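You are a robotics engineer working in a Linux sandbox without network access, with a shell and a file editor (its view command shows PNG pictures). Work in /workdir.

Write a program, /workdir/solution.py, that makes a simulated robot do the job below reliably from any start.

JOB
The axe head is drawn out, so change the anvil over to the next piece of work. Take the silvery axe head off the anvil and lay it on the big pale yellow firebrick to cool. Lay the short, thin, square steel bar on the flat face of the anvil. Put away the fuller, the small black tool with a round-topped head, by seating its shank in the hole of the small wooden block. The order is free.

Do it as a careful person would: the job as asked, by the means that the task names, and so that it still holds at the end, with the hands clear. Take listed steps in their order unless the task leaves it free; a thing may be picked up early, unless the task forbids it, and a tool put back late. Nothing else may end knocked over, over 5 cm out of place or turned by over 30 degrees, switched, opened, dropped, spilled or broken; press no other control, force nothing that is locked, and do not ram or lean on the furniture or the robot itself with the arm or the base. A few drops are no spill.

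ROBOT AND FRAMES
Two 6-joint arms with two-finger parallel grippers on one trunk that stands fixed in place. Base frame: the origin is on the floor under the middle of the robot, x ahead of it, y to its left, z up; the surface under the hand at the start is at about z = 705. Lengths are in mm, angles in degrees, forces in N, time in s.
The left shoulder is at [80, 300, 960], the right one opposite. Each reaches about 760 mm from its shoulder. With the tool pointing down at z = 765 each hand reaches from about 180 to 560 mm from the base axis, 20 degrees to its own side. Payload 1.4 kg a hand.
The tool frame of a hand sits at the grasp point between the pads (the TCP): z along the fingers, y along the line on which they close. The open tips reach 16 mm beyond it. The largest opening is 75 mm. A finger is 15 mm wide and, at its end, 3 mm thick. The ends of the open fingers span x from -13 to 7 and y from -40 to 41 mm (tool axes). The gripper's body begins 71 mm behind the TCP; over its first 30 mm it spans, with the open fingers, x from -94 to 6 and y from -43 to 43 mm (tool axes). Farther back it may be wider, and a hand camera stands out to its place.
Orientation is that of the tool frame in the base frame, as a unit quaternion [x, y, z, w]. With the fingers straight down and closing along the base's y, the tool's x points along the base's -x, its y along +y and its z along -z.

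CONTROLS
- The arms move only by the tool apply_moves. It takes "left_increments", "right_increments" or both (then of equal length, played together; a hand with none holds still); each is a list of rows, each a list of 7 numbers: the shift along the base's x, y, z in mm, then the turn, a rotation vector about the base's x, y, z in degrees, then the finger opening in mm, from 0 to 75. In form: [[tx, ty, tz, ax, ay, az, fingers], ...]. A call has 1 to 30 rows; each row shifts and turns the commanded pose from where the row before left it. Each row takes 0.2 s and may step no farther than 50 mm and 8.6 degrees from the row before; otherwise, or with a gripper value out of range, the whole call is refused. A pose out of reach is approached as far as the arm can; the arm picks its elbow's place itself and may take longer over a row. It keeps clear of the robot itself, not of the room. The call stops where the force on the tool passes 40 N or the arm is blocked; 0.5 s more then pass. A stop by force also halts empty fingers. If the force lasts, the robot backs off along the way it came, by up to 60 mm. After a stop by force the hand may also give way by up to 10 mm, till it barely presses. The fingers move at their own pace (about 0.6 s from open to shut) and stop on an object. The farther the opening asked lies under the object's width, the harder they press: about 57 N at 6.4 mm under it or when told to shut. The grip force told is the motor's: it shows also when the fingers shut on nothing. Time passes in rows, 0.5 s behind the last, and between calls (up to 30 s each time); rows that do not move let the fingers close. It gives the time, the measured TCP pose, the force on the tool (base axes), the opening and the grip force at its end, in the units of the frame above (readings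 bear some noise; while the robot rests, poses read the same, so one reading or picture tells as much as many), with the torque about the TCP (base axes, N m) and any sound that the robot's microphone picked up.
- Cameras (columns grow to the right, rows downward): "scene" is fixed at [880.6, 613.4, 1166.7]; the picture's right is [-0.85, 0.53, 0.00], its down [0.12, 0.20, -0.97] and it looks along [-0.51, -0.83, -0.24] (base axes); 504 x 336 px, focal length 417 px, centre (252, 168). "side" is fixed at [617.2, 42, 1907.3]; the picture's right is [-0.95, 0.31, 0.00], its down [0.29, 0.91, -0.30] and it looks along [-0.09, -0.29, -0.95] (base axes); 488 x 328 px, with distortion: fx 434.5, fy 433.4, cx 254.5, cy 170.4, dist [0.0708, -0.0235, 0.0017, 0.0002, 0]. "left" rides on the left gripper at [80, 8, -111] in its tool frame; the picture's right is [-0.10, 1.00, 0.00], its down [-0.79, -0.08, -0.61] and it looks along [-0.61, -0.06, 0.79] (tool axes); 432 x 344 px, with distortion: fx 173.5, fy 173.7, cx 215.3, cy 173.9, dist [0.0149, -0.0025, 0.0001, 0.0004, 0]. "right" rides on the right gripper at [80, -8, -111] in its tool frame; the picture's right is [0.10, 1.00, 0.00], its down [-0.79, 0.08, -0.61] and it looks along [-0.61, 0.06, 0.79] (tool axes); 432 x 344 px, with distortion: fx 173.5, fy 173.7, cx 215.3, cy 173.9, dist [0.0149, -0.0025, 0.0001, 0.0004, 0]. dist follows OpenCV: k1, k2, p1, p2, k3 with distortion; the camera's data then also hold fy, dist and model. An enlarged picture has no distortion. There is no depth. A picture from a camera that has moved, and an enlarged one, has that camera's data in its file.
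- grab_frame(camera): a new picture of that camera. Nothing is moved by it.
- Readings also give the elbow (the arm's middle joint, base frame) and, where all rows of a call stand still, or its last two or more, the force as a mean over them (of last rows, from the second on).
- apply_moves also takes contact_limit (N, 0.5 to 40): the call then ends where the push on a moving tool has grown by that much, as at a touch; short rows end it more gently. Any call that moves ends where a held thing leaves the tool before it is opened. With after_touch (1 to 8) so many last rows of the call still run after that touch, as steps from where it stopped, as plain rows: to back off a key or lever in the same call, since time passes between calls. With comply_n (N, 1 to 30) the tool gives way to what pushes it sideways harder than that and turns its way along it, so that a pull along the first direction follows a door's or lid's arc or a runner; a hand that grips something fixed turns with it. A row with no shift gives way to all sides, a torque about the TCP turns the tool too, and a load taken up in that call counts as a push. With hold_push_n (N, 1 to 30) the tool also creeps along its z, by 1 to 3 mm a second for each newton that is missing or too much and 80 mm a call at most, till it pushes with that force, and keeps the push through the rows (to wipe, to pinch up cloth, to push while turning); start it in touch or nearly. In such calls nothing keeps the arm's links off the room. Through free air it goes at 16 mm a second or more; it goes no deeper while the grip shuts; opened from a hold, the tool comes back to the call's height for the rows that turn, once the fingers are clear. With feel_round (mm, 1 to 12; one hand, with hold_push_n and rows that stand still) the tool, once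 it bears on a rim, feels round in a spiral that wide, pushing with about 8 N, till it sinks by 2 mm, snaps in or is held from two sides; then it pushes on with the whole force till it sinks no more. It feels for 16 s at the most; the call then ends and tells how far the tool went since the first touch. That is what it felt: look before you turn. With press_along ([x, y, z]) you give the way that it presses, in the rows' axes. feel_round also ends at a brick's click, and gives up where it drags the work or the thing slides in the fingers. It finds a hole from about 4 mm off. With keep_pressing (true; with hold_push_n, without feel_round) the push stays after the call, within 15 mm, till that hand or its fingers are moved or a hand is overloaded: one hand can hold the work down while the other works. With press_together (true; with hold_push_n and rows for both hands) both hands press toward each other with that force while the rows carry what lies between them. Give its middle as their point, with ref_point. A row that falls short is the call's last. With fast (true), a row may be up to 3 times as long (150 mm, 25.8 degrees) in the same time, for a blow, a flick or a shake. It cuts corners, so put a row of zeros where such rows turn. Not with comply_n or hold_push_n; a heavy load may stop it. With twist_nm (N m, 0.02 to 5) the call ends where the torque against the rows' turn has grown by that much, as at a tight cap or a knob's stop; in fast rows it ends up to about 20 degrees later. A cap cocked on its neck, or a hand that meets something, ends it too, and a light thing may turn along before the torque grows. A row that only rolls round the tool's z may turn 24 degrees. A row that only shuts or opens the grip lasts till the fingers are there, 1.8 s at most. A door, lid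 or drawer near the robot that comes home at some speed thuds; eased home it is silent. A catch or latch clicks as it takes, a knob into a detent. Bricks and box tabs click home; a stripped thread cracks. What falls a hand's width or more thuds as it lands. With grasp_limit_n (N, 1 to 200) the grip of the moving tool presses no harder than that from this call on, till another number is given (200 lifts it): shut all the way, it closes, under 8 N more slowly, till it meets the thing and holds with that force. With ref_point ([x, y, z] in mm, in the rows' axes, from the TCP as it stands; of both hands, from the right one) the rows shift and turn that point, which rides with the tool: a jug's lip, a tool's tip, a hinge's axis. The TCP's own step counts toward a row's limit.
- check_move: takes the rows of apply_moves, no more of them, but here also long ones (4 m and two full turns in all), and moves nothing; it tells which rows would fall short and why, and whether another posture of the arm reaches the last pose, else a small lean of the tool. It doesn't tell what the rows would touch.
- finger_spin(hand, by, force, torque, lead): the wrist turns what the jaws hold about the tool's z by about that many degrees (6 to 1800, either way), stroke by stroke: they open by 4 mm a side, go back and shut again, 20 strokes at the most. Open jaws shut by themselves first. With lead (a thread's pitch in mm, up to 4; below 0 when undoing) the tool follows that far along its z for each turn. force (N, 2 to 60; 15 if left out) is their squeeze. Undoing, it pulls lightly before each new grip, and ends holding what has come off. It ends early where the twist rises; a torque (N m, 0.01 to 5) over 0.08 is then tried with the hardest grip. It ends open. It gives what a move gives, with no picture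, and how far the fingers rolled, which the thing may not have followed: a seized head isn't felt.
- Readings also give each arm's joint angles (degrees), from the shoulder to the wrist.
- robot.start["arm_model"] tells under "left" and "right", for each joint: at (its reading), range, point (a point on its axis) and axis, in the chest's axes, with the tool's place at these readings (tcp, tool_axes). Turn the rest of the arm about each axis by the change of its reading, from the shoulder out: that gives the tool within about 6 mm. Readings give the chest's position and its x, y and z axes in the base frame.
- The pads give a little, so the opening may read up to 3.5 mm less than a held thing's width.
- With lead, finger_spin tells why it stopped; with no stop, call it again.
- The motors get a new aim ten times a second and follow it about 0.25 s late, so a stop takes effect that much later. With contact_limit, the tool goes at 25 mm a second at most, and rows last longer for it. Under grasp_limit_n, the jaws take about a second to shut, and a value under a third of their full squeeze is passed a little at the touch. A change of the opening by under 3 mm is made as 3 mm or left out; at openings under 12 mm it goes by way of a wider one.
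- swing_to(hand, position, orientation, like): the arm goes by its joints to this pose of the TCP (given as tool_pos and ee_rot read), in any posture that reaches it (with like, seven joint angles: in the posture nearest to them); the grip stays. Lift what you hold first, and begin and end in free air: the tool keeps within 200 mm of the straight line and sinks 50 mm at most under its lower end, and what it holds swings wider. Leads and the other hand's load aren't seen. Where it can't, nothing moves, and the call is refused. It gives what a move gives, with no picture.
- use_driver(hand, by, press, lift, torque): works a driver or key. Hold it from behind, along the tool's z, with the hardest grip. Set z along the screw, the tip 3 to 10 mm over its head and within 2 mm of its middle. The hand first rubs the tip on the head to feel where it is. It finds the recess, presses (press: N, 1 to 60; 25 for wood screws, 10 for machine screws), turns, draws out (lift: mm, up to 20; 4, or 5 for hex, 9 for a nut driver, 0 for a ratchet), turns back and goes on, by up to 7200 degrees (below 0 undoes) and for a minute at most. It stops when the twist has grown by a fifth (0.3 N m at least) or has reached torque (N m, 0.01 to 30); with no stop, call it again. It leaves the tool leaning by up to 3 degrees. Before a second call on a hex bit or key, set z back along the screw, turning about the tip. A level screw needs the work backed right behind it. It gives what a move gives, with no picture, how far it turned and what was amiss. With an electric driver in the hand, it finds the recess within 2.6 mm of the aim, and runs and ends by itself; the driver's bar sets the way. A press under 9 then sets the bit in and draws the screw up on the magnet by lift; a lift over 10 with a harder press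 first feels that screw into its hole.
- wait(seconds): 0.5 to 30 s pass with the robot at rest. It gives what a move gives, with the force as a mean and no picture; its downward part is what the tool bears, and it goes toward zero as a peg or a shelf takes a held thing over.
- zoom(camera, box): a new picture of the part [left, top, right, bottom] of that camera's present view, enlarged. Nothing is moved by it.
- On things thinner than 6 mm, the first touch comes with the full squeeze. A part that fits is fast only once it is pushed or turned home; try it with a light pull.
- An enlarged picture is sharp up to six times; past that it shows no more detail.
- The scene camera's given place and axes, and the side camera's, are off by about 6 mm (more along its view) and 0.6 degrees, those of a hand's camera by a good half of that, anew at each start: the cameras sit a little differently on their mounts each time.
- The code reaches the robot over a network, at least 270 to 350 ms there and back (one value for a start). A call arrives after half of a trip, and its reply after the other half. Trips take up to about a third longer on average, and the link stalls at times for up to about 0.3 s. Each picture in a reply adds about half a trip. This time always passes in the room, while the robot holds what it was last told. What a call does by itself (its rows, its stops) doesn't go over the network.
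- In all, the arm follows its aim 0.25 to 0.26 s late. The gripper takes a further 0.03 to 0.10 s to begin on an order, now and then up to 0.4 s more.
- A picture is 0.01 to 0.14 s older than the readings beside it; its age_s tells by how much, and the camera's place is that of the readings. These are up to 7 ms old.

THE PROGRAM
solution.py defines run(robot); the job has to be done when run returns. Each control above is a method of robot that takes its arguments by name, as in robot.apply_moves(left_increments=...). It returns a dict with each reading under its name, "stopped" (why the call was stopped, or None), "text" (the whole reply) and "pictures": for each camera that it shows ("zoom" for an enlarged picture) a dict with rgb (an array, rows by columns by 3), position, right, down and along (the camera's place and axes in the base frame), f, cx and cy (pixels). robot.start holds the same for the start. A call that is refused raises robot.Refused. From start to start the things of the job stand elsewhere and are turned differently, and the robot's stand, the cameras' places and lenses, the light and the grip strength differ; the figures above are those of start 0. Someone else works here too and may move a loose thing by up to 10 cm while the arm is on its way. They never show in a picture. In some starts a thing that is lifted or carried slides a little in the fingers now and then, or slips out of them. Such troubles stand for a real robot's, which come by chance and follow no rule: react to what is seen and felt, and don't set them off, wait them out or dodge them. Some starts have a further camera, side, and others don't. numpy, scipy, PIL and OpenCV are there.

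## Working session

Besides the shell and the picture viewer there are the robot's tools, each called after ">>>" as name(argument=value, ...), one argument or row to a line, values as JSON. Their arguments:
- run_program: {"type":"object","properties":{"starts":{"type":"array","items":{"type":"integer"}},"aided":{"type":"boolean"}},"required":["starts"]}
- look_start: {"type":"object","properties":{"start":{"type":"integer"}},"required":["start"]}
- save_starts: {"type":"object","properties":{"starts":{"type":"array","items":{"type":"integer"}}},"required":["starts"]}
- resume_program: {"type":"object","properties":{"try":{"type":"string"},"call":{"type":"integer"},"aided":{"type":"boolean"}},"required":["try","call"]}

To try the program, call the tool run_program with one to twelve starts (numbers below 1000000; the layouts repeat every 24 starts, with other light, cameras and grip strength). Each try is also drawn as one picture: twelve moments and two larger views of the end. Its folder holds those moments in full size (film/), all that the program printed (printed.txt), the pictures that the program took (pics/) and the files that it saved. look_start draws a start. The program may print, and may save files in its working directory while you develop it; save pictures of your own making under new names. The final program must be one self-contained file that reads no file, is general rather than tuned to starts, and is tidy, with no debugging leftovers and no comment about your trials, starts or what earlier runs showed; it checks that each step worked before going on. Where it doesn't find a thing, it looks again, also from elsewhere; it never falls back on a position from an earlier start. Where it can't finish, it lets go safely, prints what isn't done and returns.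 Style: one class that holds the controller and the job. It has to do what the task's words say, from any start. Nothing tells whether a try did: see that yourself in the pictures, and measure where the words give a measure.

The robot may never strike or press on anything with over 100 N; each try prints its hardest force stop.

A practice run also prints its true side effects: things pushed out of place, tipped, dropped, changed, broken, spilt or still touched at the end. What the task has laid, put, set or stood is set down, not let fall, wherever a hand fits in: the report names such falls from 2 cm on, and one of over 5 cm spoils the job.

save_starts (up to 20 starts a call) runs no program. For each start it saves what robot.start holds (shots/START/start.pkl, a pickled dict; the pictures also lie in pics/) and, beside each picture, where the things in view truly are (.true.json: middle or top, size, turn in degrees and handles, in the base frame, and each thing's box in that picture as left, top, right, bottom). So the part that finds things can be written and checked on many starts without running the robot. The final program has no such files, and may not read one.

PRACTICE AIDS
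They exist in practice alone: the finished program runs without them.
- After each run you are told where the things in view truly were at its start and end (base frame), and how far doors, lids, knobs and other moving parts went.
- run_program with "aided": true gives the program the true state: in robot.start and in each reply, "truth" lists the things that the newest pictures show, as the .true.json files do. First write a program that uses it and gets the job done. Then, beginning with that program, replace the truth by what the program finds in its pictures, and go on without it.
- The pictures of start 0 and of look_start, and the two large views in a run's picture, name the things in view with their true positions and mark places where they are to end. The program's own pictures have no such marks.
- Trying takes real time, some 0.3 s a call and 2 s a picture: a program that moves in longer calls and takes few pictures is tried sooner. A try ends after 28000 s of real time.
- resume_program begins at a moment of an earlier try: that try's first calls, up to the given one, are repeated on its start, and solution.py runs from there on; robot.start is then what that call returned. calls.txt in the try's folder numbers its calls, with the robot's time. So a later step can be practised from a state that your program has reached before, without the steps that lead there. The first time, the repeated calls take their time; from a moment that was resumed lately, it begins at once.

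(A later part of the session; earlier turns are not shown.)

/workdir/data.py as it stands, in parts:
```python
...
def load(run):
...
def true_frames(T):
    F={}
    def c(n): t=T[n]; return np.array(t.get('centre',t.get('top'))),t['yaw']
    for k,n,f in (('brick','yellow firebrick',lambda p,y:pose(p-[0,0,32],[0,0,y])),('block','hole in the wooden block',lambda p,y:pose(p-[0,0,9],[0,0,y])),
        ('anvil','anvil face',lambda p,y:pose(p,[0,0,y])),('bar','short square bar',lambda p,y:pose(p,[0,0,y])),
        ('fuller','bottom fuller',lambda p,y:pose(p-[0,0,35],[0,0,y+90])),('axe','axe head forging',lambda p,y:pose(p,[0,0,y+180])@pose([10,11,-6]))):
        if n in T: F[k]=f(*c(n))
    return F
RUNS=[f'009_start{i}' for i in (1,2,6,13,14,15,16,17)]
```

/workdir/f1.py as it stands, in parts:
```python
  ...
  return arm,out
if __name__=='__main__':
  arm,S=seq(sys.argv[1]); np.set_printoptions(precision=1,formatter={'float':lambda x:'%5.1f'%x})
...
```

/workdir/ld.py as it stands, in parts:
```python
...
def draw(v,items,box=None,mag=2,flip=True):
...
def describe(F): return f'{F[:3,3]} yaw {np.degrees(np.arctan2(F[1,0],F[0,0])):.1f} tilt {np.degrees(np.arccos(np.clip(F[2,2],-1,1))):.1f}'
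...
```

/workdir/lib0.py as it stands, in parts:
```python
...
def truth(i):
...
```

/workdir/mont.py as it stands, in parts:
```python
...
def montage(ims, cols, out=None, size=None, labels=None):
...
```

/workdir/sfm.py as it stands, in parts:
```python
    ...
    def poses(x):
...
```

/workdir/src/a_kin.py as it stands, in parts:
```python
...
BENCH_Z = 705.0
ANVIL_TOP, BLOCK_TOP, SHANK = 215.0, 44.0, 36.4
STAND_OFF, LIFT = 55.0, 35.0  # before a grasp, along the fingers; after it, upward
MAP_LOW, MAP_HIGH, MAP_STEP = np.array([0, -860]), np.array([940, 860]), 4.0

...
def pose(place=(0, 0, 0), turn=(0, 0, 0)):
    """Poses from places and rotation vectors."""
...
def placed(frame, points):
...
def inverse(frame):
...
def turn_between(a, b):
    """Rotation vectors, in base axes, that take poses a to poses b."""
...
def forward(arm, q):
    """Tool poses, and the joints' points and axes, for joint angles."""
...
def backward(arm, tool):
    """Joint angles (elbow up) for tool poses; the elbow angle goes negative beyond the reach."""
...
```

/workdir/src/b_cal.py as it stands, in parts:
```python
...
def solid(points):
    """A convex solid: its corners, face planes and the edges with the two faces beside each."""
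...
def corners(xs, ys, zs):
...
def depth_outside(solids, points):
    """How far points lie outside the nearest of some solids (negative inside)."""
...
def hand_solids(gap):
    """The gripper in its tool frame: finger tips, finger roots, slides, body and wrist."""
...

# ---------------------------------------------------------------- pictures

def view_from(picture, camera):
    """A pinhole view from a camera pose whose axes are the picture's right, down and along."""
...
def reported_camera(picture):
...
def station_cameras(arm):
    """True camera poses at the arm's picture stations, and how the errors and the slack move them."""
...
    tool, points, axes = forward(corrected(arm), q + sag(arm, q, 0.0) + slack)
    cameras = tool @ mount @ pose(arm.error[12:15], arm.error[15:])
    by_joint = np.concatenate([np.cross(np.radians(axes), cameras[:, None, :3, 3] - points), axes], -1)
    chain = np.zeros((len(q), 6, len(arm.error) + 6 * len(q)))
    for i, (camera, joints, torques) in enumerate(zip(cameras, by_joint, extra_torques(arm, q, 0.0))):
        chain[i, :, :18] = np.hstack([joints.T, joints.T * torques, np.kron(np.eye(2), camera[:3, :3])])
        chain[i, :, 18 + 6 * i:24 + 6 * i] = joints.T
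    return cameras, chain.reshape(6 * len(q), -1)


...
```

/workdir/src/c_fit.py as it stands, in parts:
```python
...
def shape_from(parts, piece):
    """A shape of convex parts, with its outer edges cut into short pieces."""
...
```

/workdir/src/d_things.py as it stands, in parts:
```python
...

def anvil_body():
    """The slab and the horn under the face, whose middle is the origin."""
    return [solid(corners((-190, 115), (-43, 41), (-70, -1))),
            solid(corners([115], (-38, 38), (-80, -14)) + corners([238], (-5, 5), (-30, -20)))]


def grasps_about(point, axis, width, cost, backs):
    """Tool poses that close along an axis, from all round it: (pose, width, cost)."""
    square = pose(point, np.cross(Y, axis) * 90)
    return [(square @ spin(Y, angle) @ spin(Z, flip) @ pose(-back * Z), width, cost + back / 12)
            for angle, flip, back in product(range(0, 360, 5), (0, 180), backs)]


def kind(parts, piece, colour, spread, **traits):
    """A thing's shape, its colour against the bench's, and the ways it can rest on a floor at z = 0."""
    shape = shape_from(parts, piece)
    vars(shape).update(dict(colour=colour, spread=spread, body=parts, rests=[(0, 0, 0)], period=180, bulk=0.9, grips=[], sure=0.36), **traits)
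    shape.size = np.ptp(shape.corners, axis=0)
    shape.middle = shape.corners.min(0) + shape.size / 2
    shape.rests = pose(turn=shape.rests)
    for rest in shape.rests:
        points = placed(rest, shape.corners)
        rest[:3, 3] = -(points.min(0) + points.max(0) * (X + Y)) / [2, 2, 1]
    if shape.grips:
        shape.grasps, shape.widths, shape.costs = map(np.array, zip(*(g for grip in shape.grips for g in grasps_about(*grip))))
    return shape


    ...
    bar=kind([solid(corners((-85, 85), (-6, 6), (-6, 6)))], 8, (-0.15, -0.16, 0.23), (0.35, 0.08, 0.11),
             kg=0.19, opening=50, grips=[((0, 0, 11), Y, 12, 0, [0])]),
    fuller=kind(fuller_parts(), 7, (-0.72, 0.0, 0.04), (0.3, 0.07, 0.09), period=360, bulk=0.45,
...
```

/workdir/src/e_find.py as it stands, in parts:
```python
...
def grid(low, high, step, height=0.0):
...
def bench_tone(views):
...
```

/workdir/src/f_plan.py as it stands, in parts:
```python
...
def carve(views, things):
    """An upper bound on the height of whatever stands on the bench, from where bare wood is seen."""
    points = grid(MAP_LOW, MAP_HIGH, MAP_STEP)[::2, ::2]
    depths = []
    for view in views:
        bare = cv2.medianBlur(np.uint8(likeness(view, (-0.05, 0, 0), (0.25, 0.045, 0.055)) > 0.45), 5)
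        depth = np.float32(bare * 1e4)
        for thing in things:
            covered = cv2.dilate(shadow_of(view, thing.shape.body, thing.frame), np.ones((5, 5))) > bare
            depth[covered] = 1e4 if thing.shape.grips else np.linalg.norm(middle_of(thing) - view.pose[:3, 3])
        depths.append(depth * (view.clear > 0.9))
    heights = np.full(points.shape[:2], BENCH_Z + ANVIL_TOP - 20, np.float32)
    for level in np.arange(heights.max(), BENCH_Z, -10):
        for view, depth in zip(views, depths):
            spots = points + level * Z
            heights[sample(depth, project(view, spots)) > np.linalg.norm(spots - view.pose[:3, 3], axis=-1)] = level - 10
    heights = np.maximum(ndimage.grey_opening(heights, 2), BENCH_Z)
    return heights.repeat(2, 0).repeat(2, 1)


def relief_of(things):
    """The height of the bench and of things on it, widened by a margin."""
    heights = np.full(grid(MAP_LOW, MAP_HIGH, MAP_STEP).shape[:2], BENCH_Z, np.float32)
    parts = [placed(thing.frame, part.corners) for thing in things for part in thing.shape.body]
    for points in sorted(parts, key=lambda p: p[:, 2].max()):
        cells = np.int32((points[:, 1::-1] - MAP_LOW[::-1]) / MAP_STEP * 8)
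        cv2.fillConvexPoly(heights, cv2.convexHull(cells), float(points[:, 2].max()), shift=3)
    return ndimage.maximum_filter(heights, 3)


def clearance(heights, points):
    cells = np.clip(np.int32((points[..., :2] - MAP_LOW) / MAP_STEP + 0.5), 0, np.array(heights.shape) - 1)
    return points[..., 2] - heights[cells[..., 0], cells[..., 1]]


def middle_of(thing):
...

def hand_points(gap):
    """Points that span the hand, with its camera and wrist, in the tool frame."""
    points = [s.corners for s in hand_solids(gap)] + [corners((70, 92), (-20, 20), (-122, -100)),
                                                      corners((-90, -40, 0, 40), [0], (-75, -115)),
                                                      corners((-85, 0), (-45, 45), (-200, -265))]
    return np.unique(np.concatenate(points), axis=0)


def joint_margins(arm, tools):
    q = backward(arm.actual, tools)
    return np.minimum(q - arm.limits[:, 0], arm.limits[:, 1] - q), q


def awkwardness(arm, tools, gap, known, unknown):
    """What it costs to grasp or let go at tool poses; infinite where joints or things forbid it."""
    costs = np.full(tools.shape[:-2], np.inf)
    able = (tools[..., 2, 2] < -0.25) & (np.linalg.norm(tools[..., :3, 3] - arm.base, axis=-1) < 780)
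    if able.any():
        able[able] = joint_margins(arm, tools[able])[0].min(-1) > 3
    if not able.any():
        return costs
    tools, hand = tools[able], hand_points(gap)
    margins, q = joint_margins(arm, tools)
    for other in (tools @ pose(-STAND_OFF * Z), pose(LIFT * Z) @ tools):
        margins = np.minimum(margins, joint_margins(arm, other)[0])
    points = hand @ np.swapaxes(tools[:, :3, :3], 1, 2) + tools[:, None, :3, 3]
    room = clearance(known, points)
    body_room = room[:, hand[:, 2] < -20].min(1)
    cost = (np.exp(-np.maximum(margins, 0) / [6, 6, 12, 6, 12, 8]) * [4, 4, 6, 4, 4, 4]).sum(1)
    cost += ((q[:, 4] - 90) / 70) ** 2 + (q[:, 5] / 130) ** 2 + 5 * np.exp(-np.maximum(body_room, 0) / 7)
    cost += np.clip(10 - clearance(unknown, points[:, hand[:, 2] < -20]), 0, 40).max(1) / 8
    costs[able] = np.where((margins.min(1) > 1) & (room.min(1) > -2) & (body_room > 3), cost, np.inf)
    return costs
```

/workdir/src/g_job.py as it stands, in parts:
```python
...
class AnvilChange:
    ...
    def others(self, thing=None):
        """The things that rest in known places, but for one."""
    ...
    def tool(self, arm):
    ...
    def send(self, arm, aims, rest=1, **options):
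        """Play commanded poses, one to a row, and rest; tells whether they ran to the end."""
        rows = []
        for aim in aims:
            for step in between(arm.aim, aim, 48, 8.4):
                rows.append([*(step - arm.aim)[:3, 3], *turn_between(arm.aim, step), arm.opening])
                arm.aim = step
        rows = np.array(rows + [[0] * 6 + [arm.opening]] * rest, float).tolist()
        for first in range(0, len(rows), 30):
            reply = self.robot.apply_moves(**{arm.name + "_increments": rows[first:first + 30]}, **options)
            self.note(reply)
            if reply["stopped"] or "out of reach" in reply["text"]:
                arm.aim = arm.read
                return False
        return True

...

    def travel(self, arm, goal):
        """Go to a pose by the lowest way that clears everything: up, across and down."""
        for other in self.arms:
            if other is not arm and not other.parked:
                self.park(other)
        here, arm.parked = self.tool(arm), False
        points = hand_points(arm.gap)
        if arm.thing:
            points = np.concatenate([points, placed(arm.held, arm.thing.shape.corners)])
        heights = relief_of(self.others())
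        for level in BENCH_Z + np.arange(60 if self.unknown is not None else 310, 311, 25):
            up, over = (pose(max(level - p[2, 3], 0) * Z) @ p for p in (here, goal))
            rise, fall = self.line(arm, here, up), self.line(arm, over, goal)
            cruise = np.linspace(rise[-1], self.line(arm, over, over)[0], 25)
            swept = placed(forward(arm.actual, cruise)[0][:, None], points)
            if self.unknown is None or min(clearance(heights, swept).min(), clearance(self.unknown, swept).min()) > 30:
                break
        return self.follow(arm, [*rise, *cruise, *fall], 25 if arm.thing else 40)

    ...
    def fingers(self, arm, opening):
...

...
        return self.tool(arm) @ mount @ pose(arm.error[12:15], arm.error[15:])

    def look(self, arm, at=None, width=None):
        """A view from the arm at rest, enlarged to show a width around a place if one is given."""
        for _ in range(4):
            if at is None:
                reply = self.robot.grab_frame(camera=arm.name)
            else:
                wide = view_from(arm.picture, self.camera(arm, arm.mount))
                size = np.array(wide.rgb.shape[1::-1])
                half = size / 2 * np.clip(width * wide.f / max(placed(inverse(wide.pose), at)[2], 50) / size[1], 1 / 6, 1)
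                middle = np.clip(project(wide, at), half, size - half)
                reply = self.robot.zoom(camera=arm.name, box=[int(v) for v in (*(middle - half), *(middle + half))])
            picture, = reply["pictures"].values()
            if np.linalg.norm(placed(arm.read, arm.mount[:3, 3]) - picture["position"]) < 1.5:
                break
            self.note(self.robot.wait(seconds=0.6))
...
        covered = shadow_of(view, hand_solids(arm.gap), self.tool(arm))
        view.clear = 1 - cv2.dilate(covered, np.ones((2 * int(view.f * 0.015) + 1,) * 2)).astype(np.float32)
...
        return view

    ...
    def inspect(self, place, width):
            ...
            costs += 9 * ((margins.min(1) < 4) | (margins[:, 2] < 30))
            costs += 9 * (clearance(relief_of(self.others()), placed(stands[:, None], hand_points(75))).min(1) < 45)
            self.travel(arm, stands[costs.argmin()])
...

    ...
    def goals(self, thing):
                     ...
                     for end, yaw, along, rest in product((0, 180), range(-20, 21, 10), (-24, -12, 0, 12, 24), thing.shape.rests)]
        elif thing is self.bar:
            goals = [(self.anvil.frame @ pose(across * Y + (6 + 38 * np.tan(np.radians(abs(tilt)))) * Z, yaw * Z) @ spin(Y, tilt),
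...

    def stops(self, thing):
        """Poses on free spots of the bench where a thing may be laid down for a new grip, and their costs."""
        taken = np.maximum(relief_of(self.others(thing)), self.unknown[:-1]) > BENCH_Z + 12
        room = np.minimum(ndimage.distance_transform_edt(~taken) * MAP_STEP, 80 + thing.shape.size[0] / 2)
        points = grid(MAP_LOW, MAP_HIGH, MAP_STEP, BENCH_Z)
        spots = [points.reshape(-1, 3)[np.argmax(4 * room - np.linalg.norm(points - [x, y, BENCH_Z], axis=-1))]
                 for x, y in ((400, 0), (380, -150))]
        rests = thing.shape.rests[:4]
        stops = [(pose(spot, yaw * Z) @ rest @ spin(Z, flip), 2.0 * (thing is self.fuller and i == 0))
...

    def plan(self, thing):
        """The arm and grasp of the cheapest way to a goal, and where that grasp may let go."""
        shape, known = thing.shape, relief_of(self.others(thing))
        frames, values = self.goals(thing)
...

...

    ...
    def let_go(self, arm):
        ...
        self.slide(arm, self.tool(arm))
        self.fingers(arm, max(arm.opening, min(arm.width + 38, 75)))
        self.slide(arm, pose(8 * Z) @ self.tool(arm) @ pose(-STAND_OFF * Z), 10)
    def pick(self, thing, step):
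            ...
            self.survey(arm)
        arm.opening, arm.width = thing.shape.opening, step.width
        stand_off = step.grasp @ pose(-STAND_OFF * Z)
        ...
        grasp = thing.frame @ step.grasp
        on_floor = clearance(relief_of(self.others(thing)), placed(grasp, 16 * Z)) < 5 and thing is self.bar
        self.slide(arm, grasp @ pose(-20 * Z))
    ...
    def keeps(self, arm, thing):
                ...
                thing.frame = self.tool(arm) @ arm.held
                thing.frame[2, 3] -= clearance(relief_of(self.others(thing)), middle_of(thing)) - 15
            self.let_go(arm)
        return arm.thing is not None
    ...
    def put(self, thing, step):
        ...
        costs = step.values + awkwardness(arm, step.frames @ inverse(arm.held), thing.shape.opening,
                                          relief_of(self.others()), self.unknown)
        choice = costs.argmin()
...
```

```bash
cd /workdir; wc -l src/*; tail -n 12 src/g_job.py
python - <<'E'
s=open('src/b_cal.py').read()
old='''    q, slack = np.array([view.q for view in arm.stations]), np.array([view.slack for view in arm.stations])
'''
assert old in s
s=s.replace(old,'''    q, slack, mount = (np.array([getattr(view, k) for view in arm.stations]) for k in ("q", "slack", "mount"))
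''').replace("cameras = tool @ arm.mount @","cameras = tool @ mount @")
open('src/b_cal.py','w').write(s)
s=open('src/g_job.py').read()
old='''        view = view_from(picture, self.camera(arm))
'''
assert old in s
s=s.replace(old,'''        mount = inverse(arm.read) @ reported_camera(picture)
        view = view_from(picture, self.camera(arm, mount))
''').replace("view.bench, view.q = arm.bench, arm.q","view.bench, view.q, view.mount = arm.bench, arm.q, mount")
s=s.replace('''    def camera(self, arm):
        return self.tool(arm) @ arm.mount @''','''    def camera(self, arm, mount):
        return self.tool(arm) @ mount @''').replace("view_from(arm.picture, self.camera(arm))","view_from(arm.picture, self.camera(arm, arm.mount))")
open('src/g_job.py','w').write(s)
E
cat > dev.py <<'E'


# ---- development tail
import pickle, time, copy
np.set_printoptions(precision=1, suppress=True, linewidth=200)
NAMES=dict(brick='yellow firebrick',block='hole in the wooden block',anvil='anvil face',bar='short square bar',fuller='bottom fuller',axe='axe head forging')
class Spy:
    def __init__(s, robot):
        s.r = robot; s.start = robot.start; s.Refused = robot.Refused; s.calls = []; s.t=0; s.truth = {t['name']: t for t in robot.start.get('truth', [])}; s.notes=[]
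    def __getattr__(s, name):
        def call(**k):
            r = getattr(s.r, name)(**k)
            for t in r.get('truth', []): s.truth[t['name']] = t
            s.t=r.get('time_s',s.t)
            s.calls.append((name, k, {a: b for a, b in r.items() if a not in ('truth','pictures')}))
            if r.get('stopped') or 'out of reach' in r.get('text',''): m=f"   STOP {len(s.calls)} {r['stopped'] or r['text'][:150]}"; print(m); s.notes.append(m)
            return r
        return call
class Dev(AnvilChange):
    log=[]; lines=[]
    def report(s,what,thing,fit,views):
        F=fit.frame; t=s.robot.truth.get(NAMES[thing.name]); c=placed(F,thing.shape.middle)
        m=f"{len(s.robot.calls):3d} t{s.robot.t:4.0f} {what:10s} {thing.name:6s} {c} yaw {np.degrees(np.arctan2(F[1,0],F[0,0])):.0f} tilt {np.degrees(np.arccos(np.clip(F[2,2],-1,1))):.0f} s {fit.score:.2f}"
        if t and views and 'centre' in t: m+=f"  err {c-t['centre']} true yaw {t['yaw']:.0f} tilt {t['tilt']}"
        if hasattr(fit,'change'): m+=f" ch {fit.change[:3,3]} {turn_between(np.eye(4),fit.change)}"
        if what=='laid' or what=='grasp': m+=f" gaps {[a.gap for a in s.arms]}"
        s.lines+=s.robot.notes; s.robot.notes.clear(); s.lines.append(m); s.log.append((what,thing.name,F.copy(),fit.score,list(views),dict(s.robot.truth),len(s.robot.calls),{k:copy.copy(t.frame) for k,t in s.things.items()}))
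    def say(s,*a): s.lines.append(' '.join(map(str,a)))
    def dump(s):
        for e in s.log:
            for v in e[4]:
                for k in ('tone','marks'): vars(v).pop(k,None)
                v.clear=np.uint8(v.clear)
        for a in s.arms: a.stations=a.survey=a.thing=None
        pickle.dump(dict(log=s.log,calls=s.robot.calls,arms=s.arms,unknown=s.unknown),open('log.pkl','wb')); open('lines.txt','w').write('\n'.join(s.lines+s.robot.notes)+'\n')
def run(robot):
    job=Dev(Spy(robot)); t=time.process_time()
    try: job.run()
    finally: job.say('errors',[a.error[[3,4,5,12,13,14]] for a in job.arms],'trim',job.arms[0].trim); job.dump(); print('calls',len(job.robot.calls),'cpu',round(time.process_time()-t))
E
sed -i 's/print("   miss", miss)/self.say("   miss", miss)/; s/print("   depth", depth)/self.say("   depth", depth)/' src/g_job.py
cat > p1.py <<'E'
# offline planner check
exec(open('data.py').read()); exec(open('src/g_job.py').read())
class J(AnvilChange):
    def report(s,*a): pass
def lean(T): return f'{T[:3,3].round()} lean {np.degrees(np.arccos(-T[2,2])):.0f} head {np.degrees(np.arctan2(T[1,2],T[0,2])):.0f}'
def job_for(run):
    R,L=load(run); F=true_frames(R.views[-1].truth); F['fuller']=true_frames(R.views[0].truth)['fuller']; V=[v for v in R.views if v.tag=='survey']
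    b=bench_tone(V)
    for v in V: v.bench=b
    st=pickle.load(open(f'shots/{run[9:]}/start.pkl','rb')); j=J(Record(start=st))
    for k,t in j.things.items(): t.frame=F[k]
    j.unknown=carve(V,j.others()); j.arms[0].survey=V
    return j
def show(j,t):
    t0=time.time(); s=j.plan(t)
    if s is None: print(t.name,'NO PLAN'); return None,None
    a=s.arm; c=s.values+awkwardness(a,s.frames@s.grasp,t.shape.opening,relief_of(j.others(t)),j.unknown); i=c.argmin()
    print(f'{t.name} {a.name} cost {s.cost:.1f} w{s.width} pick {lean(t.frame@s.grasp)} q{backward(a,t.frame@s.grasp).round()} -> {"GOAL" if i<s.final else "stop"} {lean(s.frames[i]@s.grasp)} q{backward(a,s.frames[i]@s.grasp).round()} tilt {np.degrees(np.arccos(s.frames[i][2,2].clip(-1,1))):.0f} {time.time()-t0:.1f}s')
    t.frame=s.frames[i]; return s,i<s.final
if __name__=='__main__':
  for run in RUNS[:5]:
    j=job_for(run); print(run,j.brick.frame[:3,3])
    for t in (j.axe,j.bar,j.fuller): show(j,t)
E
python p1.py
```

```text
  173 src/a_kin.py
  182 src/b_cal.py
   86 src/c_fit.py
   69 src/d_things.py
   91 src/e_find.py
   76 src/f_plan.py
  453 src/g_job.py
 1130 total
            self.report("plan " + step.arm.name, thing, Record(frame=thing.frame @ step.grasp, score=step.cost), [])
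            if self.pick(thing, step):
                self.put(thing, step)
        return False

    def run(self):
        if self.find_stands():
            for thing in (self.axe, self.bar, self.fuller):
                print(thing.name, self.shift(thing))
        for arm in self.arms:
            if not arm.parked:
                self.park(arm)
009_start1 [ 495. -141.  705.]
axe right cost 5.6 w29 pick [ 716. -322.  934.] lean 55 head 11 q[-5. 55. 49. 22. 77. -9.] -> GOAL [ 482. -136.  787.] lean 58 head 45 q[ 13.  34. 131. -39.  64. -18.] tilt 3 0.1s
bar NO PLAN
fuller right cost 6.7 w40 pick [534.  85. 752.] lean 45 head 0 q[ 45.  70.  55.  20. 120.  35.] -> GOAL [ 458. -387.  763.] lean 45 head -45 q[ -4.  32. 130. -19. 117.  31.] tilt 0 0.1s
009_start2 [ 495. -212.  705.]
axe right cost 6.4 w29 pick [ 716. -393.  934.] lean 55 head 11 q[-12.  60.  40.  27.  71. -14.] -> GOAL [ 482. -207.  787.] lean 58 head 45 q[  2.  33. 133. -35.  54. -27.] tilt 3 0.2s
bar NO PLAN
fuller right cost 5.2 w43 pick [537.  14. 759.] lean 35 head 90 q[ 28.  72.  44.  46.  60. -57.] -> GOAL [ 460. -460.  767.] lean 35 head -45 q[-18.  34. 117.  -4. 105.  22.] tilt 0 0.1s
009_start6 [ 495. -141.  705.]
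axe right cost 5.6 w29 pick [ 716. -322.  934.] lean 55 head 11 q[-5. 55. 49. 22. 77. -9.] -> GOAL [ 482. -136.  787.] lean 58 head 45 q[ 13.  34. 131. -39.  64. -18.] tilt 3 0.2s
bar NO PLAN
fuller right cost 6.7 w40 pick [534.  85. 752.] lean 45 head 0 q[ 45.  70.  55.  20. 120.  35.] -> GOAL [ 458. -387.  763.] lean 45 head -45 q[ -4.  32. 130. -19. 117.  31.] tilt 0 0.1s
009_start13 [ 495. -141.  705.]
axe right cost 5.6 w29 pick [ 716. -322.  934.] lean 55 head 11 q[-5. 55. 49. 22. 77. -9.] -> GOAL [ 482. -136.  787.] lean 58 head 45 q[ 13.  34. 131. -39.  64. -18.] tilt 3 0.2s
bar NO PLAN
fuller right cost 6.7 w40 pick [534.  85. 752.] lean 45 head 0 q[ 45.  70.  55.  20. 120.  35.] -> GOAL [ 458. -387.  763.] lean 45 head -45 q[ -4.  32. 130. -19. 117.  31.] tilt 0 0.1s
009_start14 [ 530. -177.  705.]
axe right cost 7.1 w29 pick [ 747. -358.  936.] lean 65 head 11 q[-8. 59. 49.  9. 72. -9.] -> GOAL [ 514. -175.  789.] lean 68 head 45 q[  4.  41. 130. -53.  53. -18.] tilt 3 0.1s
bar NO PLAN
fuller right cost 6.5 w40 pick [570.  49. 752.] lean 45 head 0 q[ 39.  70.  55.  18. 117.  30.] -> GOAL [ 493. -422.  763.] lean 45 head -45 q[ -9.  37. 120. -16. 114.  27.] tilt 0 0.1s
```

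```bash
cd /workdir; cat > p2.py <<'E'
__name__='x'; exec(open('p1.py').read())
j=job_for(RUNS[1]); show(j,j.axe); t=j.bar; a=j.arms[0]; known=relief_of(j.others(t)); print(describe(t.frame))
T=t.frame@t.shape.grasps; c=awkwardness(a,T,50,known,j.unknown)
for k in range(len(T)):
    if T[k,2,2]<-.5 and abs(backward(a,T[k])[5])<90 and T[k,0,2]>0:
        P=placed(T[k],hand_points(50)); r=clearance(known,P); print(lean(T[k]),backward(a,T[k]).round(),r.min().round(1),hand_points(50)[r.argmin()],c[k].round(1))
E
python p2.py
```

```text
axe right cost 6.4 w29 pick [ 716. -393.  934.] lean 55 head 11 q[-12.  60.  40.  27.  71. -14.] -> GOAL [ 482. -207.  787.] lean 58 head 45 q[  2.  33. 133. -35.  54. -27.] tilt 3 0.2s
[ 580. -523.  711.] yaw -45.0 tilt 0.0
[ 580. -523.  722.] lean 55 head -45 [-18.  59.  95. -26. 112.  16.] -45.0 [  92.  -20. -100.] inf
[ 580. -523.  722.] lean 50 head -45 [-19.  59.  91. -17. 110.  18.] -33.2 [  92.  -20. -100.] inf
[ 580. -523.  722.] lean 45 head -45 [-19.  60.  86.  -7. 108.  19.] -21.3 [  92.  -20. -100.] inf
[ 580. -523.  722.] lean 40 head -45 [-20.  61.  79.   2. 106.  20.] -9.5 [  92.  -20. -100.] inf
[ 580. -523.  722.] lean 35 head -45 [-21.  64.  72.  12. 104.  20.] -0.1 [  7.  -28.5  16. ] inf
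[ 580. -523.  722.] lean 30 head -45 [-21.  67.  63.  22. 102.  21.] -101.8 [-90.  58. -58.] inf
[ 580. -523.  722.] lean 25 head -45 [-22.  72.  52.  34. 100.  21.] -106.4 [-90.  58. -58.] inf
[ 580. -523.  722.] lean 20 head -45 [-23.  79.  35.  47.  97.  21.] -98.7 [-90.  58. -58.] inf
[ 580. -523.  722.] lean 15 head -45 [-23.  89.   3.  63.  96.  21.] -104.7 [-90.  58. -58.] inf
[ 580. -523.  722.] lean 10 head -45 [-24.  89. -17.  68.  94.  21.] -111.3 [-90.  58. -58.] inf
[ 580. -523.  722.] lean 5 head -45 [-24.  89. -37.  72.  92.  21.] -118.4 [-90.  58. -58.] inf
[ 580. -523.  722.] lean 0 head -45 [-25.  90. -57.  76.  90.  20.] -126.0 [-90.  58. -58.] inf
```

```bash
cd /workdir; cat > m6.py <<'E'
exec(open('data.py').read())
R,L=load('009_start14'); F=true_frames(R.views[-1].truth); A=F['anvil']
body=[solid(corners((-190,115),(-43,41),(-3,-25))+corners((-90,115),(-43,41),[-75])),solid(corners([115], (-38, 38), (-80, -14)) + corners([238], (-5, 5), (-30, -20))),
 solid(corners((-80,100),(-40,40),[-75])+corners((-50,60),(-35,35),[-130])),solid(corners((-50,60),(-35,35),[-130])+corners((-90,100),(-75,75),(-195,-215)))]
sh=shape_from(body,12)
ims=[draw(R.views[i],[(sh,A)],1.25,mag=3) for i in (0,1,3,4,6,9)]
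montage(ims,3,'pics/a.png',size=(500,500))
E
python m6.py
```

```text
(no output)
```

View /workdir/pics/a.png

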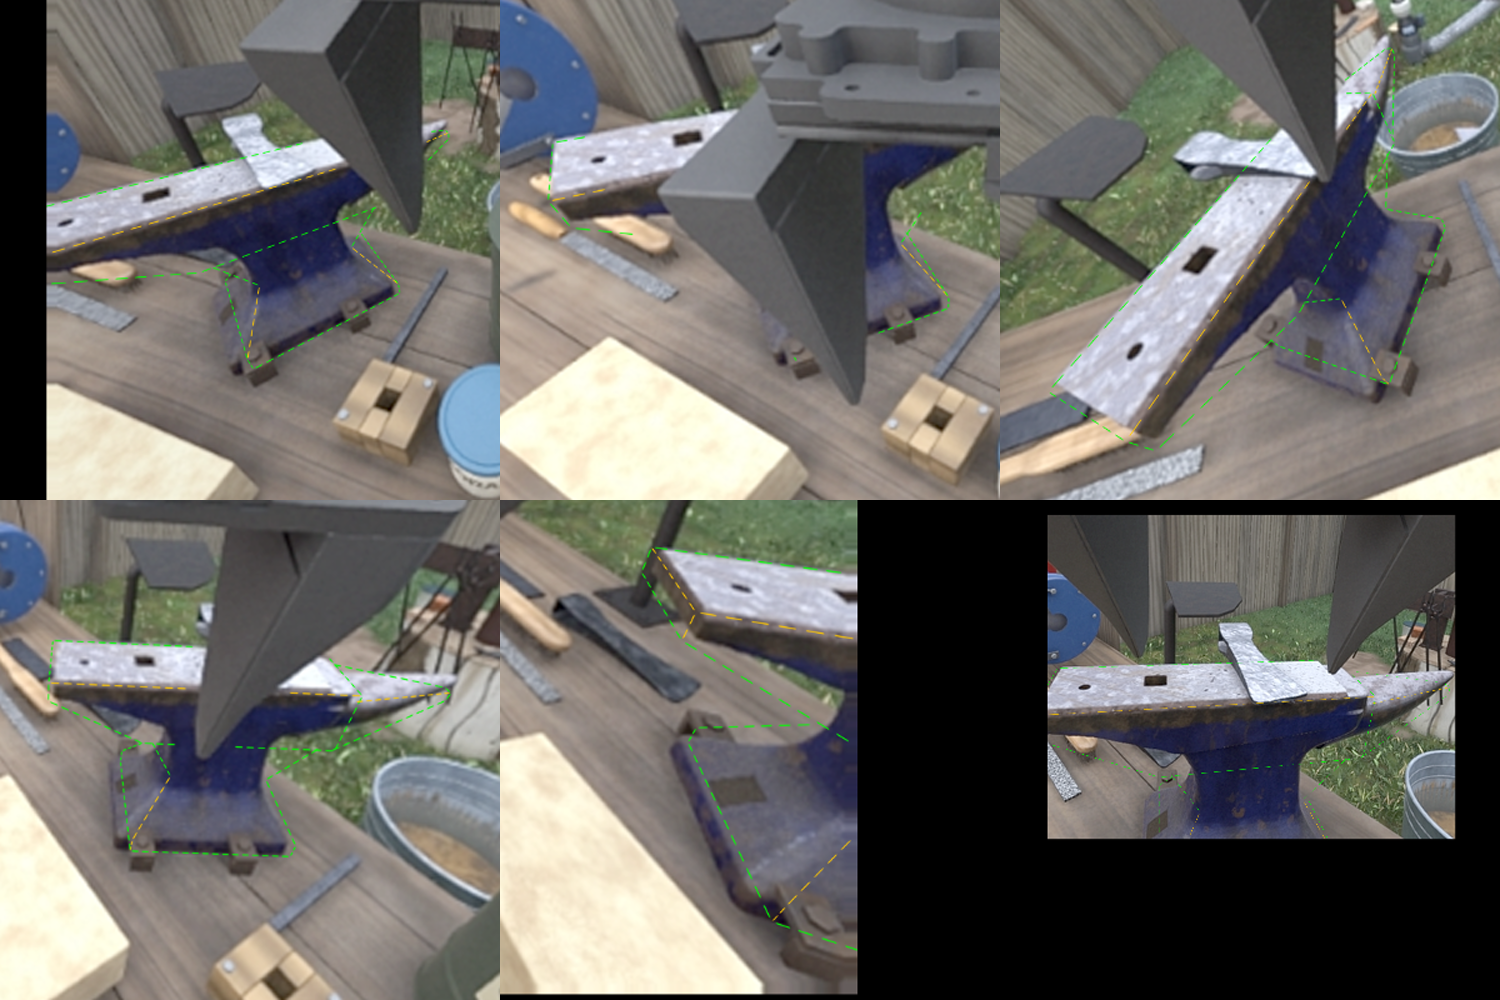

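```bash
cd /workdir; python - <<'E'
s=open('src/d_things.py').read()
a=s.index('def anvil_body'); b=s.index('def grasps_about')
s=s[:a]+'''def anvil_body():
    """The slab, horn, waist and foot under the face, whose middle is the origin."""
    waist = corners((-68, 55), (-38, 38), [-135])
    return [solid(corners((-190, 115), (-41, 39), (-22, -1)) + corners((-75, 115), (-41, 39), [-58])),
            solid(corners([115], (-34, 34), (-58, -14)) + corners([238], (-5, 5), (-30, -20))),
            solid(corners((-75, 70), (-41, 39), [-58]) + waist),
            solid(waist + corners((-110, 100), (-80, 80), (-190, -ANVIL_TOP)))]


'''+s[b:]
s=s.replace("    shape.rests = pose(turn=shape.rests)","    shape.radius = max(np.linalg.norm(part.corners - shape.middle, axis=1).max() for part in shape.body)\n    shape.rests = pose(turn=shape.rests)")
s=s.replace("kg=0.19, opening=50","kg=0.19, opening=44")
open('src/d_things.py','w').write(s)

s=open('src/f_plan.py').read()
a=s.index('def relief_of'); b=s.index('def clearance')
s=s[:a]+'''def room_at(things, points):
    """How far points lie from the bench and from things on it."""
    room = points[..., 2] - BENCH_Z
    for thing in things:
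        near = np.linalg.norm(points - middle_of(thing), axis=-1) < thing.shape.radius + 100
        local = (points[near] - thing.frame[:3, 3]) @ thing.frame[:3, :3]
        room[near] = np.minimum(room[near], depth_outside(thing.shape.body, local))
    return room


'''+s[b:]
a=s.index('def hand_points'); b=s.index('def joint_margins')
s=s[:a]+'''def hand_points(tools, gap):
    """Points that span the hand, with its camera and wrist, at tool poses; the first sixteen are the finger tips."""
    parts = hand_solids(gap)
    points = np.concatenate([s.corners for s in parts] + [s.ends.mean(1) for s in parts[-2:]]
                            + [corners((70, 92), (-20, 20), (-122, -100)), corners((25, 45), [0], [-111]),
                               corners((-85, 0), (-45, 45), [-265])])
    return points @ np.swapaxes(tools[..., :3, :3], -1, -2) + tools[..., None, :3, 3]


'''+s[b:]
a=s.index('def awkwardness')
s=s[:a]+'''def awkwardness(arm, tools, gap, things, heights):
    """What it costs to grasp or let go at tool poses; infinite where joints or things forbid it."""
    costs = np.full(tools.shape[:-2], np.inf)
    able = (tools[..., 2, 2] < -0.25) & (np.linalg.norm(tools[..., :3, 3] - arm.base, axis=-1) < 780)
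    for chunk in np.array_split(np.flatnonzero(able), able.sum() // 2000 + 1) if able.any() else ():
        some = tools.reshape(-1, 4, 4)[chunk]
        margins, q = joint_margins(arm, some)
        for other in (some @ pose(-STAND_OFF * Z), pose(LIFT * Z) @ some):
            margins = np.minimum(margins, joint_margins(arm, other)[0])
        keep = margins.min(1) > 2
        points, q = hand_points(some[keep], gap), q[keep]
        room = room_at(things, points)
        tip_room, room = room[:, :32].min(1), room[:, 32:].min(1)
        cost = np.exp(-margins[keep] / [6, 6, 12, 6, 12, 8]) @ [4, 4, 6, 4, 4, 4]
        cost += ((q[:, 4] - 90) / 70) ** 2 + (q[:, 5] / 130) ** 2 + 5 * np.exp(-np.maximum(room, 0) / 7)
        cost += np.clip(10 - clearance(heights, points[:, 32:]), 0, 40).max(1) / 8
        costs.flat[chunk[keep]] = np.where((tip_room > -2) & (room > 3), cost, np.inf)
    return costs
'''
s=s.replace("the first sixteen are the finger tips","the first 32 are the fingers' ends")
s=s.replace("    return heights.repeat(2, 0).repeat(2, 1)","    return heights").replace("grid(MAP_LOW, MAP_HIGH, MAP_STEP)[::2, ::2]","grid(MAP_LOW, MAP_HIGH, MAP_STEP)")
s=s.replace("    heights = np.maximum(ndimage.grey_opening(heights, 2), BENCH_Z)\n    return heights","    return np.maximum(ndimage.grey_opening(heights, 2), BENCH_Z)")
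open('src/f_plan.py','w').write(s)
s=open('src/a_kin.py').read().replace("np.array([940, 860]), 4.0","np.array([940, 860]), 8.0"); open('src/a_kin.py','w').write(s)

s=open('src/g_job.py').read()
def rep(a,b):
    global s
    assert a in s,a
    s=s.replace(a,b)
rep('''        points = hand_points(arm.gap)
        if arm.thing:
            points = np.concatenate([points, placed(arm.held, arm.thing.shape.corners)])
        heights = relief_of(self.others())
''','')
rep('''            swept = placed(forward(arm.actual, cruise)[0][:, None], points)
            if self.unknown is None or min(clearance(heights, swept).min(), clearance(self.unknown, swept).min()) > 30:
''','''            if self.unknown is None or self.leeway(arm, forward(arm.actual, cruise)[0]).min() > 30:
''')
rep('''    def travel(self''','''    def leeway(self, arm, tools):
        """How near the hand, and what it holds, would come to anything at tool poses."""
        points = hand_points(tools, max(arm.gap, arm.opening))
        if arm.thing:
            points = np.concatenate([points, placed(tools[:, None] @ arm.held, arm.thing.shape.corners)], axis=1)
        return np.minimum(room_at(self.others(), points), clearance(self.unknown, points)).min(1)

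    def travel(self''')
rep("9 * (clearance(relief_of(self.others()), placed(stands[:, None], hand_points(75))).min(1) < 45)","9 * (self.leeway(arm, stands) < 45)")
rep('''        taken = np.maximum(relief_of(self.others(thing)), self.unknown[:-1]) > BENCH_Z + 12
        room = np.minimum(ndimage.distance_transform_edt(~taken) * MAP_STEP, 80 + thing.shape.size[0] / 2)
        points = grid(MAP_LOW, MAP_HIGH, MAP_STEP, BENCH_Z)
''','''        points = grid(MAP_LOW, MAP_HIGH, MAP_STEP, BENCH_Z)
        free = (room_at(self.others(thing), points + 10 * Z) > 8) & (self.unknown < BENCH_Z + 12)
        room = np.minimum(ndimage.distance_transform_edt(free) * MAP_STEP, 80 + thing.shape.size[0] / 2)
''')
rep("thing.shape, relief_of(self.others(thing))","thing.shape, self.others(thing)")
rep("clearance(relief_of(self.others(thing)), placed(grasp, 16 * Z)) < 5 and thing is self.bar","thing is self.bar")
rep('''                thing.frame[2, 3] -= clearance(relief_of(self.others(thing)), middle_of(thing)) - 15
''','''                drops = np.arange(0, 500, 10)[:, None] * Z
                thing.frame[:3, 3] -= drops[np.argmax(room_at(self.others(thing), middle_of(thing) - drops) < 15)]
''')
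rep("relief_of(self.others()), self.unknown)","self.others(), self.unknown)")
rep("self.fingers(arm, max(arm.opening, min(arm.width + 38, 75)))","self.fingers(arm, arm.wide)")
rep("arm.opening, arm.width = thing.shape.opening, step.width","arm.opening, arm.wide, arm.width = thing.shape.opening, thing.shape.opening, step.width")
open('src/g_job.py','w').write(s)
E
sed -i 's/relief_of(j.others(t))/j.others(t)/' p1.py; python p1.py
```

```text
009_start1 [ 495. -141.  705.]
axe right cost 5.8 w29 pick [ 716. -322.  934.] lean 55 head 11 q[-5. 55. 49. 22. 77. -9.] -> GOAL [ 490. -127.  787.] lean 58 head 45 q[ 15.  36. 128. -38.  65. -17.] tilt 3 0.5s
bar right cost 7.9 w12 pick [ 580. -453.  722.] lean 30 head -45 q[-14.  62.  72.  19. 105.  28.] -> GOAL [ 679. -331.  947.] lean 45 head 1 q[-3. 53. 44. 38. 87. -3.] tilt 15 0.9s
fuller right cost 6.7 w40 pick [534.  85. 752.] lean 45 head 0 q[ 45.  70.  55.  20. 120.  35.] -> GOAL [ 458. -387.  763.] lean 45 head -45 q[ -4.  32. 130. -19. 117.  31.] tilt 0 0.2s
009_start2 [ 495. -212.  705.]
axe right cost 6.5 w29 pick [ 712. -394.  937.] lean 55 head 11 q[-12.  58.  43.  26.  71. -14.] -> GOAL [ 487. -201.  790.] lean 58 head 45 q[  3.  33. 131. -34.  55. -26.] tilt 3 0.4s
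bar right cost 8.5 w12 pick [ 580. -523.  722.] lean 30 head -45 q[-21.  67.  63.  22. 102.  21.] -> GOAL [ 669. -402.  947.] lean 45 head -9 q[-10.  52.  46.  37.  90.  -0.] tilt 15 0.9s
fuller right cost 5.5 w43 pick [537.  14. 759.] lean 30 head 90 q[ 29.  76.  33.  54.  64. -57.] -> GOAL [ 460. -460.  767.] lean 30 head -45 q[-19.  36. 112.   5. 103.  23.] tilt 0 0.2s
009_start6 [ 495. -141.  705.]
axe right cost 5.8 w29 pick [ 716. -322.  934.] lean 55 head 11 q[-5. 55. 49. 22. 77. -9.] -> GOAL [ 490. -127.  787.] lean 58 head 45 q[ 14.  35. 128. -38.  64. -17.] tilt 3 0.4s
bar right cost 7.9 w12 pick [ 580. -453.  722.] lean 30 head -45 q[-14.  62.  72.  19. 105.  28.] -> GOAL [ 679. -331.  947.] lean 45 head 1 q[-4. 53. 44. 38. 87. -3.] tilt 15 1.1s
fuller right cost 6.7 w40 pick [534.  85. 752.] lean 45 head 0 q[ 45.  70.  55.  20. 120.  35.] -> GOAL [ 458. -387.  763.] lean 45 head -45 q[ -4.  32. 130. -19. 117.  31.] tilt 0 0.2s
009_start13 [ 495. -141.  705.]
axe right cost 5.8 w29 pick [ 716. -322.  934.] lean 55 head 11 q[-5. 55. 49. 22. 77. -9.] -> GOAL [ 490. -127.  787.] lean 58 head 45 q[ 14.  36. 128. -38.  65. -17.] tilt 3 0.4s
bar right cost 7.9 w12 pick [ 580. -453.  722.] lean 30 head -45 q[-14.  62.  72.  19. 105.  28.] -> GOAL [ 679. -331.  947.] lean 45 head 1 q[-3. 53. 44. 38. 87. -3.] tilt 15 0.9s
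fuller right cost 6.7 w40 pick [534.  85. 752.] lean 45 head 0 q[ 45.  70.  55.  20. 120.  35.] -> GOAL [ 458. -387.  763.] lean 45 head -45 q[ -4.  32. 130. -19. 117.  31.] tilt 0 0.2s
009_start14 [ 530. -177.  705.]
axe right cost 6.5 w29 pick [ 752. -357.  934.] lean 65 head 11 q[-8. 60. 46. 10. 73. -8.] -> GOAL [ 508. -180.  787.] lean 68 head 45 q[  4.  41. 131. -54.  52. -18.] tilt 3 0.6s
bar right cost 10.6 w12 pick [ 615. -488.  722.] lean 30 head -45 q[-17.  74.  49.  31. 104.  25.] -> stop [392.  84. 722.] lean 30 head 60 q[ 48.  54.  90.   7.  84. -10.] tilt 0 1.3s
fuller right cost 6.5 w40 pick [570.  49. 752.] lean 45 head 0 q[ 39.  70.  55.  18. 117.  30.] -> GOAL [ 493. -422.  763.] lean 45 head -45 q[ -9.  37. 120. -16. 114.  27.] tilt 0 0.3s
```

```bash
cd /workdir; cat > mk.sh <<'E'
cat src/[a-g]_*.py dev.py $1 > solution.py; python -m py_compile solution.py; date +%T
E
sh mk.sh
```

```text
00:06:46
```

>>> run_program(
  starts=[13,2],
  aided=true,
)

```text
start 13: the program ran to its end; ended at 811 s after 246 calls; force stops 0; side effects: none; picture: runs/011_start13/film.png
truly, at the start (base frame, mm): axe head forging middle [712.0, -335.0, 926.0], turned -169.0 degrees; yellow firebrick middle [495.0, -141.0, 737.0], turned -135.0 degrees; short square bar middle [580.0, -453.0, 711.0], turned -45.0 degrees; anvil face top [682.0, -331.0, 920.0], turned -79.0 degrees; bottom fuller middle [537.0, 85.0, 740.0], turned -90.0 degrees; hole in the wooden block top [460.0, -389.0, 714.0], turned -135.0 degrees; lid middle [385.0, -470.0, 781.0], turned -135.0 degrees; borax tub middle [385.0, -470.0, 744.0], turned -135.0 degrees; cross-pein hammer middle [665.0, 396.0, 721.0], turned -135.0 degrees; oil tin lid middle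 [477.0, -598.0, 910.0], turned -135.0 degrees; quench oil tin middle [477.0, -598.0, 800.0], turned -135.0 degrees; ball-pein hammer middle [154.0, -115.0, 717.0], turned -135.0 degrees; forge door middle [166.0, -661.0, 887.0], turned to 0.0 degrees (shut 0.0, open 100.0)
truly, at the end (base frame, mm): axe head forging middle [712.0, -335.0, 926.0], turned -169.0 degrees; yellow firebrick middle [495.0, -141.0, 737.0], turned -135.0 degrees; short square bar middle [580.0, -452.0, 711.0], turned -45.0 degrees; anvil face top [682.0, -331.0, 920.0], turned -79.0 degrees; bottom fuller middle [578.0, -479.0, 729.0], turned 49.0 degrees; hole in the wooden block top [460.0, -389.0, 714.0], turned -135.0 degrees; lid middle [385.0, -470.0, 781.0], turned -135.0 degrees; cross-pein hammer middle [665.0, 396.0, 721.0], turned -135.0 degrees; oil tin lid middle [474.0, -607.0, 910.0], turned -133.0 degrees; borax tub middle [385.0, -470.0, 744.0], turned -135.0 degrees; quench oil tin middle [477.0, -598.0, 800.0], turned -135.0 degrees; forge door middle [166.0, -661.0, 887.0], turned to 0.0 degrees (shut 0.0, open 100.0); ball-pein hammer middle [154.0, -115.0, 717.0], turned -135.0 degrees
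truly, parts that move: forge door turns from 0 (shut) to 100 (open) degrees: 0 at the start, 0 to 0 on the way, 0 at the end; calliper leg turns from 0 (shut) to 60 (open) degrees: 0 at the start, 0 to 0 on the way, 0 at the end
axe False
   STOP 27 time_s: 81.9
left_tool_pos: [395.2, 300.2, 888.6]
left_ee_rot: [0.005, 1.0, 0.003, -0.004]
left_contact_force: [0.6, -0.5, -0.2]
left_wrist_torque: [-
   STOP 36 time_s: 104.4
left_tool_pos: [395.2, 300.3, 888.6]
left_ee_rot: [0.005, 1.0, 0.003, -0.004]
left_contact_force: [-0.1, -0.8, 0.3]
left_wrist_torque: [
   STOP 45 time_s: 126.6
left_tool_pos: [395.2, 300.3, 888.6]
left_ee_rot: [0.004, 1.0, 0.003, -0.004]
left_contact_force: [-0.2, 0.9, -0.1]
left_wrist_torque: [
   STOP 54 time_s: 148.6
left_tool_pos: [395.2, 300.3, 888.6]
left_ee_rot: [0.004, 1.0, 0.003, -0.004]
left_contact_force: [0.2, 1.4, 0.4]
left_wrist_torque: [0.
   STOP 63 time_s: 170.9
left_tool_pos: [395.2, 300.3, 888.6]
left_ee_rot: [0.004, 1.0, 0.003, -0.004]
left_contact_force: [0.0, 0.1, 0.0]
left_wrist_torque: [-0
   STOP 72 time_s: 193.3
left_tool_pos: [395.2, 300.3, 888.6]
left_ee_rot: [0.004, 1.0, 0.003, -0.004]
left_contact_force: [1.3, 0.4, 0.8]
left_wrist_torque: [0.
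   STOP 81 time_s: 216.2
left_tool_pos: [395.1, 300.3, 888.6]
left_ee_rot: [0.004, 1.0, 0.003, -0.004]
left_contact_force: [-1.5, 0.1, -0.3]
left_wrist_torque: [
   STOP 90 time_s: 239.2
left_tool_pos: [395.1, 300.3, 888.6]
left_ee_rot: [0.004, 1.0, 0.003, -0.005]
left_contact_force: [-0.5, 0.4, 0.5]
left_wrist_torque: [-
bar False
   STOP 106 stopped in row 19 (right hand): the held thing left the tool; the commanded pose is now the measured one
   STOP 240 stopped in row 15 (right hand): the arm was blocked (hand on something outside); the commanded pose is now the measured one
fuller False
calls 246 cpu 66

start 2: the program ran to its end; ended at 363 s after 121 calls; force stops 0; side effects: none; picture: runs/011_start2/film.png
truly, at the start (base frame, mm): axe head forging middle [712.0, -406.0, 926.0], turned -169.0 degrees; yellow firebrick middle [495.0, -212.0, 737.0], turned -135.0 degrees; short square bar middle [580.0, -523.0, 711.0], turned -45.0 degrees; anvil face top [682.0, -401.0, 920.0], turned -79.0 degrees; bottom fuller middle [537.0, 14.0, 740.0], turned -90.0 degrees; hole in the wooden block top [460.0, -460.0, 714.0], turned -135.0 degrees; forge door middle [166.0, -732.0, 887.0], turned to 0.0 degrees (shut 0.0, open 100.0); lid middle [385.0, -541.0, 781.0], turned -135.0 degrees; cross-pein hammer middle [665.0, 326.0, 721.0], turned -135.0 degrees; borax tub middle [385.0, -541.0, 744.0], turned -135.0 degrees; beeswax tin middle [-99.0, -495.0, 716.0], turned -135.0 degrees; ball-pein hammer middle [154.0, -186.0, 717.0], turned -135.0 degrees; oil tin lid middle [477.0, -668.0, 910.0], turned -135.0 degrees; quench oil tin middle [477.0, -668.0, 800.0], turned -135.0 degrees; wax brush middle [-172.0, -557.0, 711.0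], turned -50.0 degrees
truly, at the end (base frame, mm): axe head forging middle [490.0, -217.0, 781.0], turned -138.0 degrees; yellow firebrick middle [495.0, -212.0, 737.0], turned -135.0 degrees; short square bar middle [580.0, -523.0, 711.0], turned -45.0 degrees; anvil face top [682.0, -401.0, 920.0], turned -79.0 degrees; bottom fuller middle [420.0, 15.0, 727.0], turned -85.0 degrees; hole in the wooden block top [460.0, -460.0, 714.0], turned -135.0 degrees; lid middle [385.0, -541.0, 781.0], turned -135.0 degrees; oil tin lid middle [477.0, -668.0, 910.0], turned -135.0 degrees; borax tub middle [385.0, -541.0, 744.0], turned -135.0 degrees; cross-pein hammer middle [665.0, 326.0, 721.0], turned -135.0 degrees; quench oil tin middle [477.0, -668.0, 800.0], turned -135.0 degrees; forge door middle [166.0, -732.0, 887.0], turned to 0.0 degrees (shut 0.0, open 100.0); ball-pein hammer middle [154.0, -186.0, 717.0], turned -135.0 degrees
truly, parts that move: forge door turns from 0 (shut) to 100 (open) degrees: 0 at the start, 0 to 0 on the way, 0 at the end; vice screw bar turns from 0 (shut) to 200 (open) degrees: 0 at the start, 0 to 0 on the way, 0 at the end; vice jaw slides from 0 (shut) to 80 (open) mm: 0 at the start, 0 to 0 on the way, 0 at the end
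axe True
bar False
fuller False
calls 121 cpu 65
```

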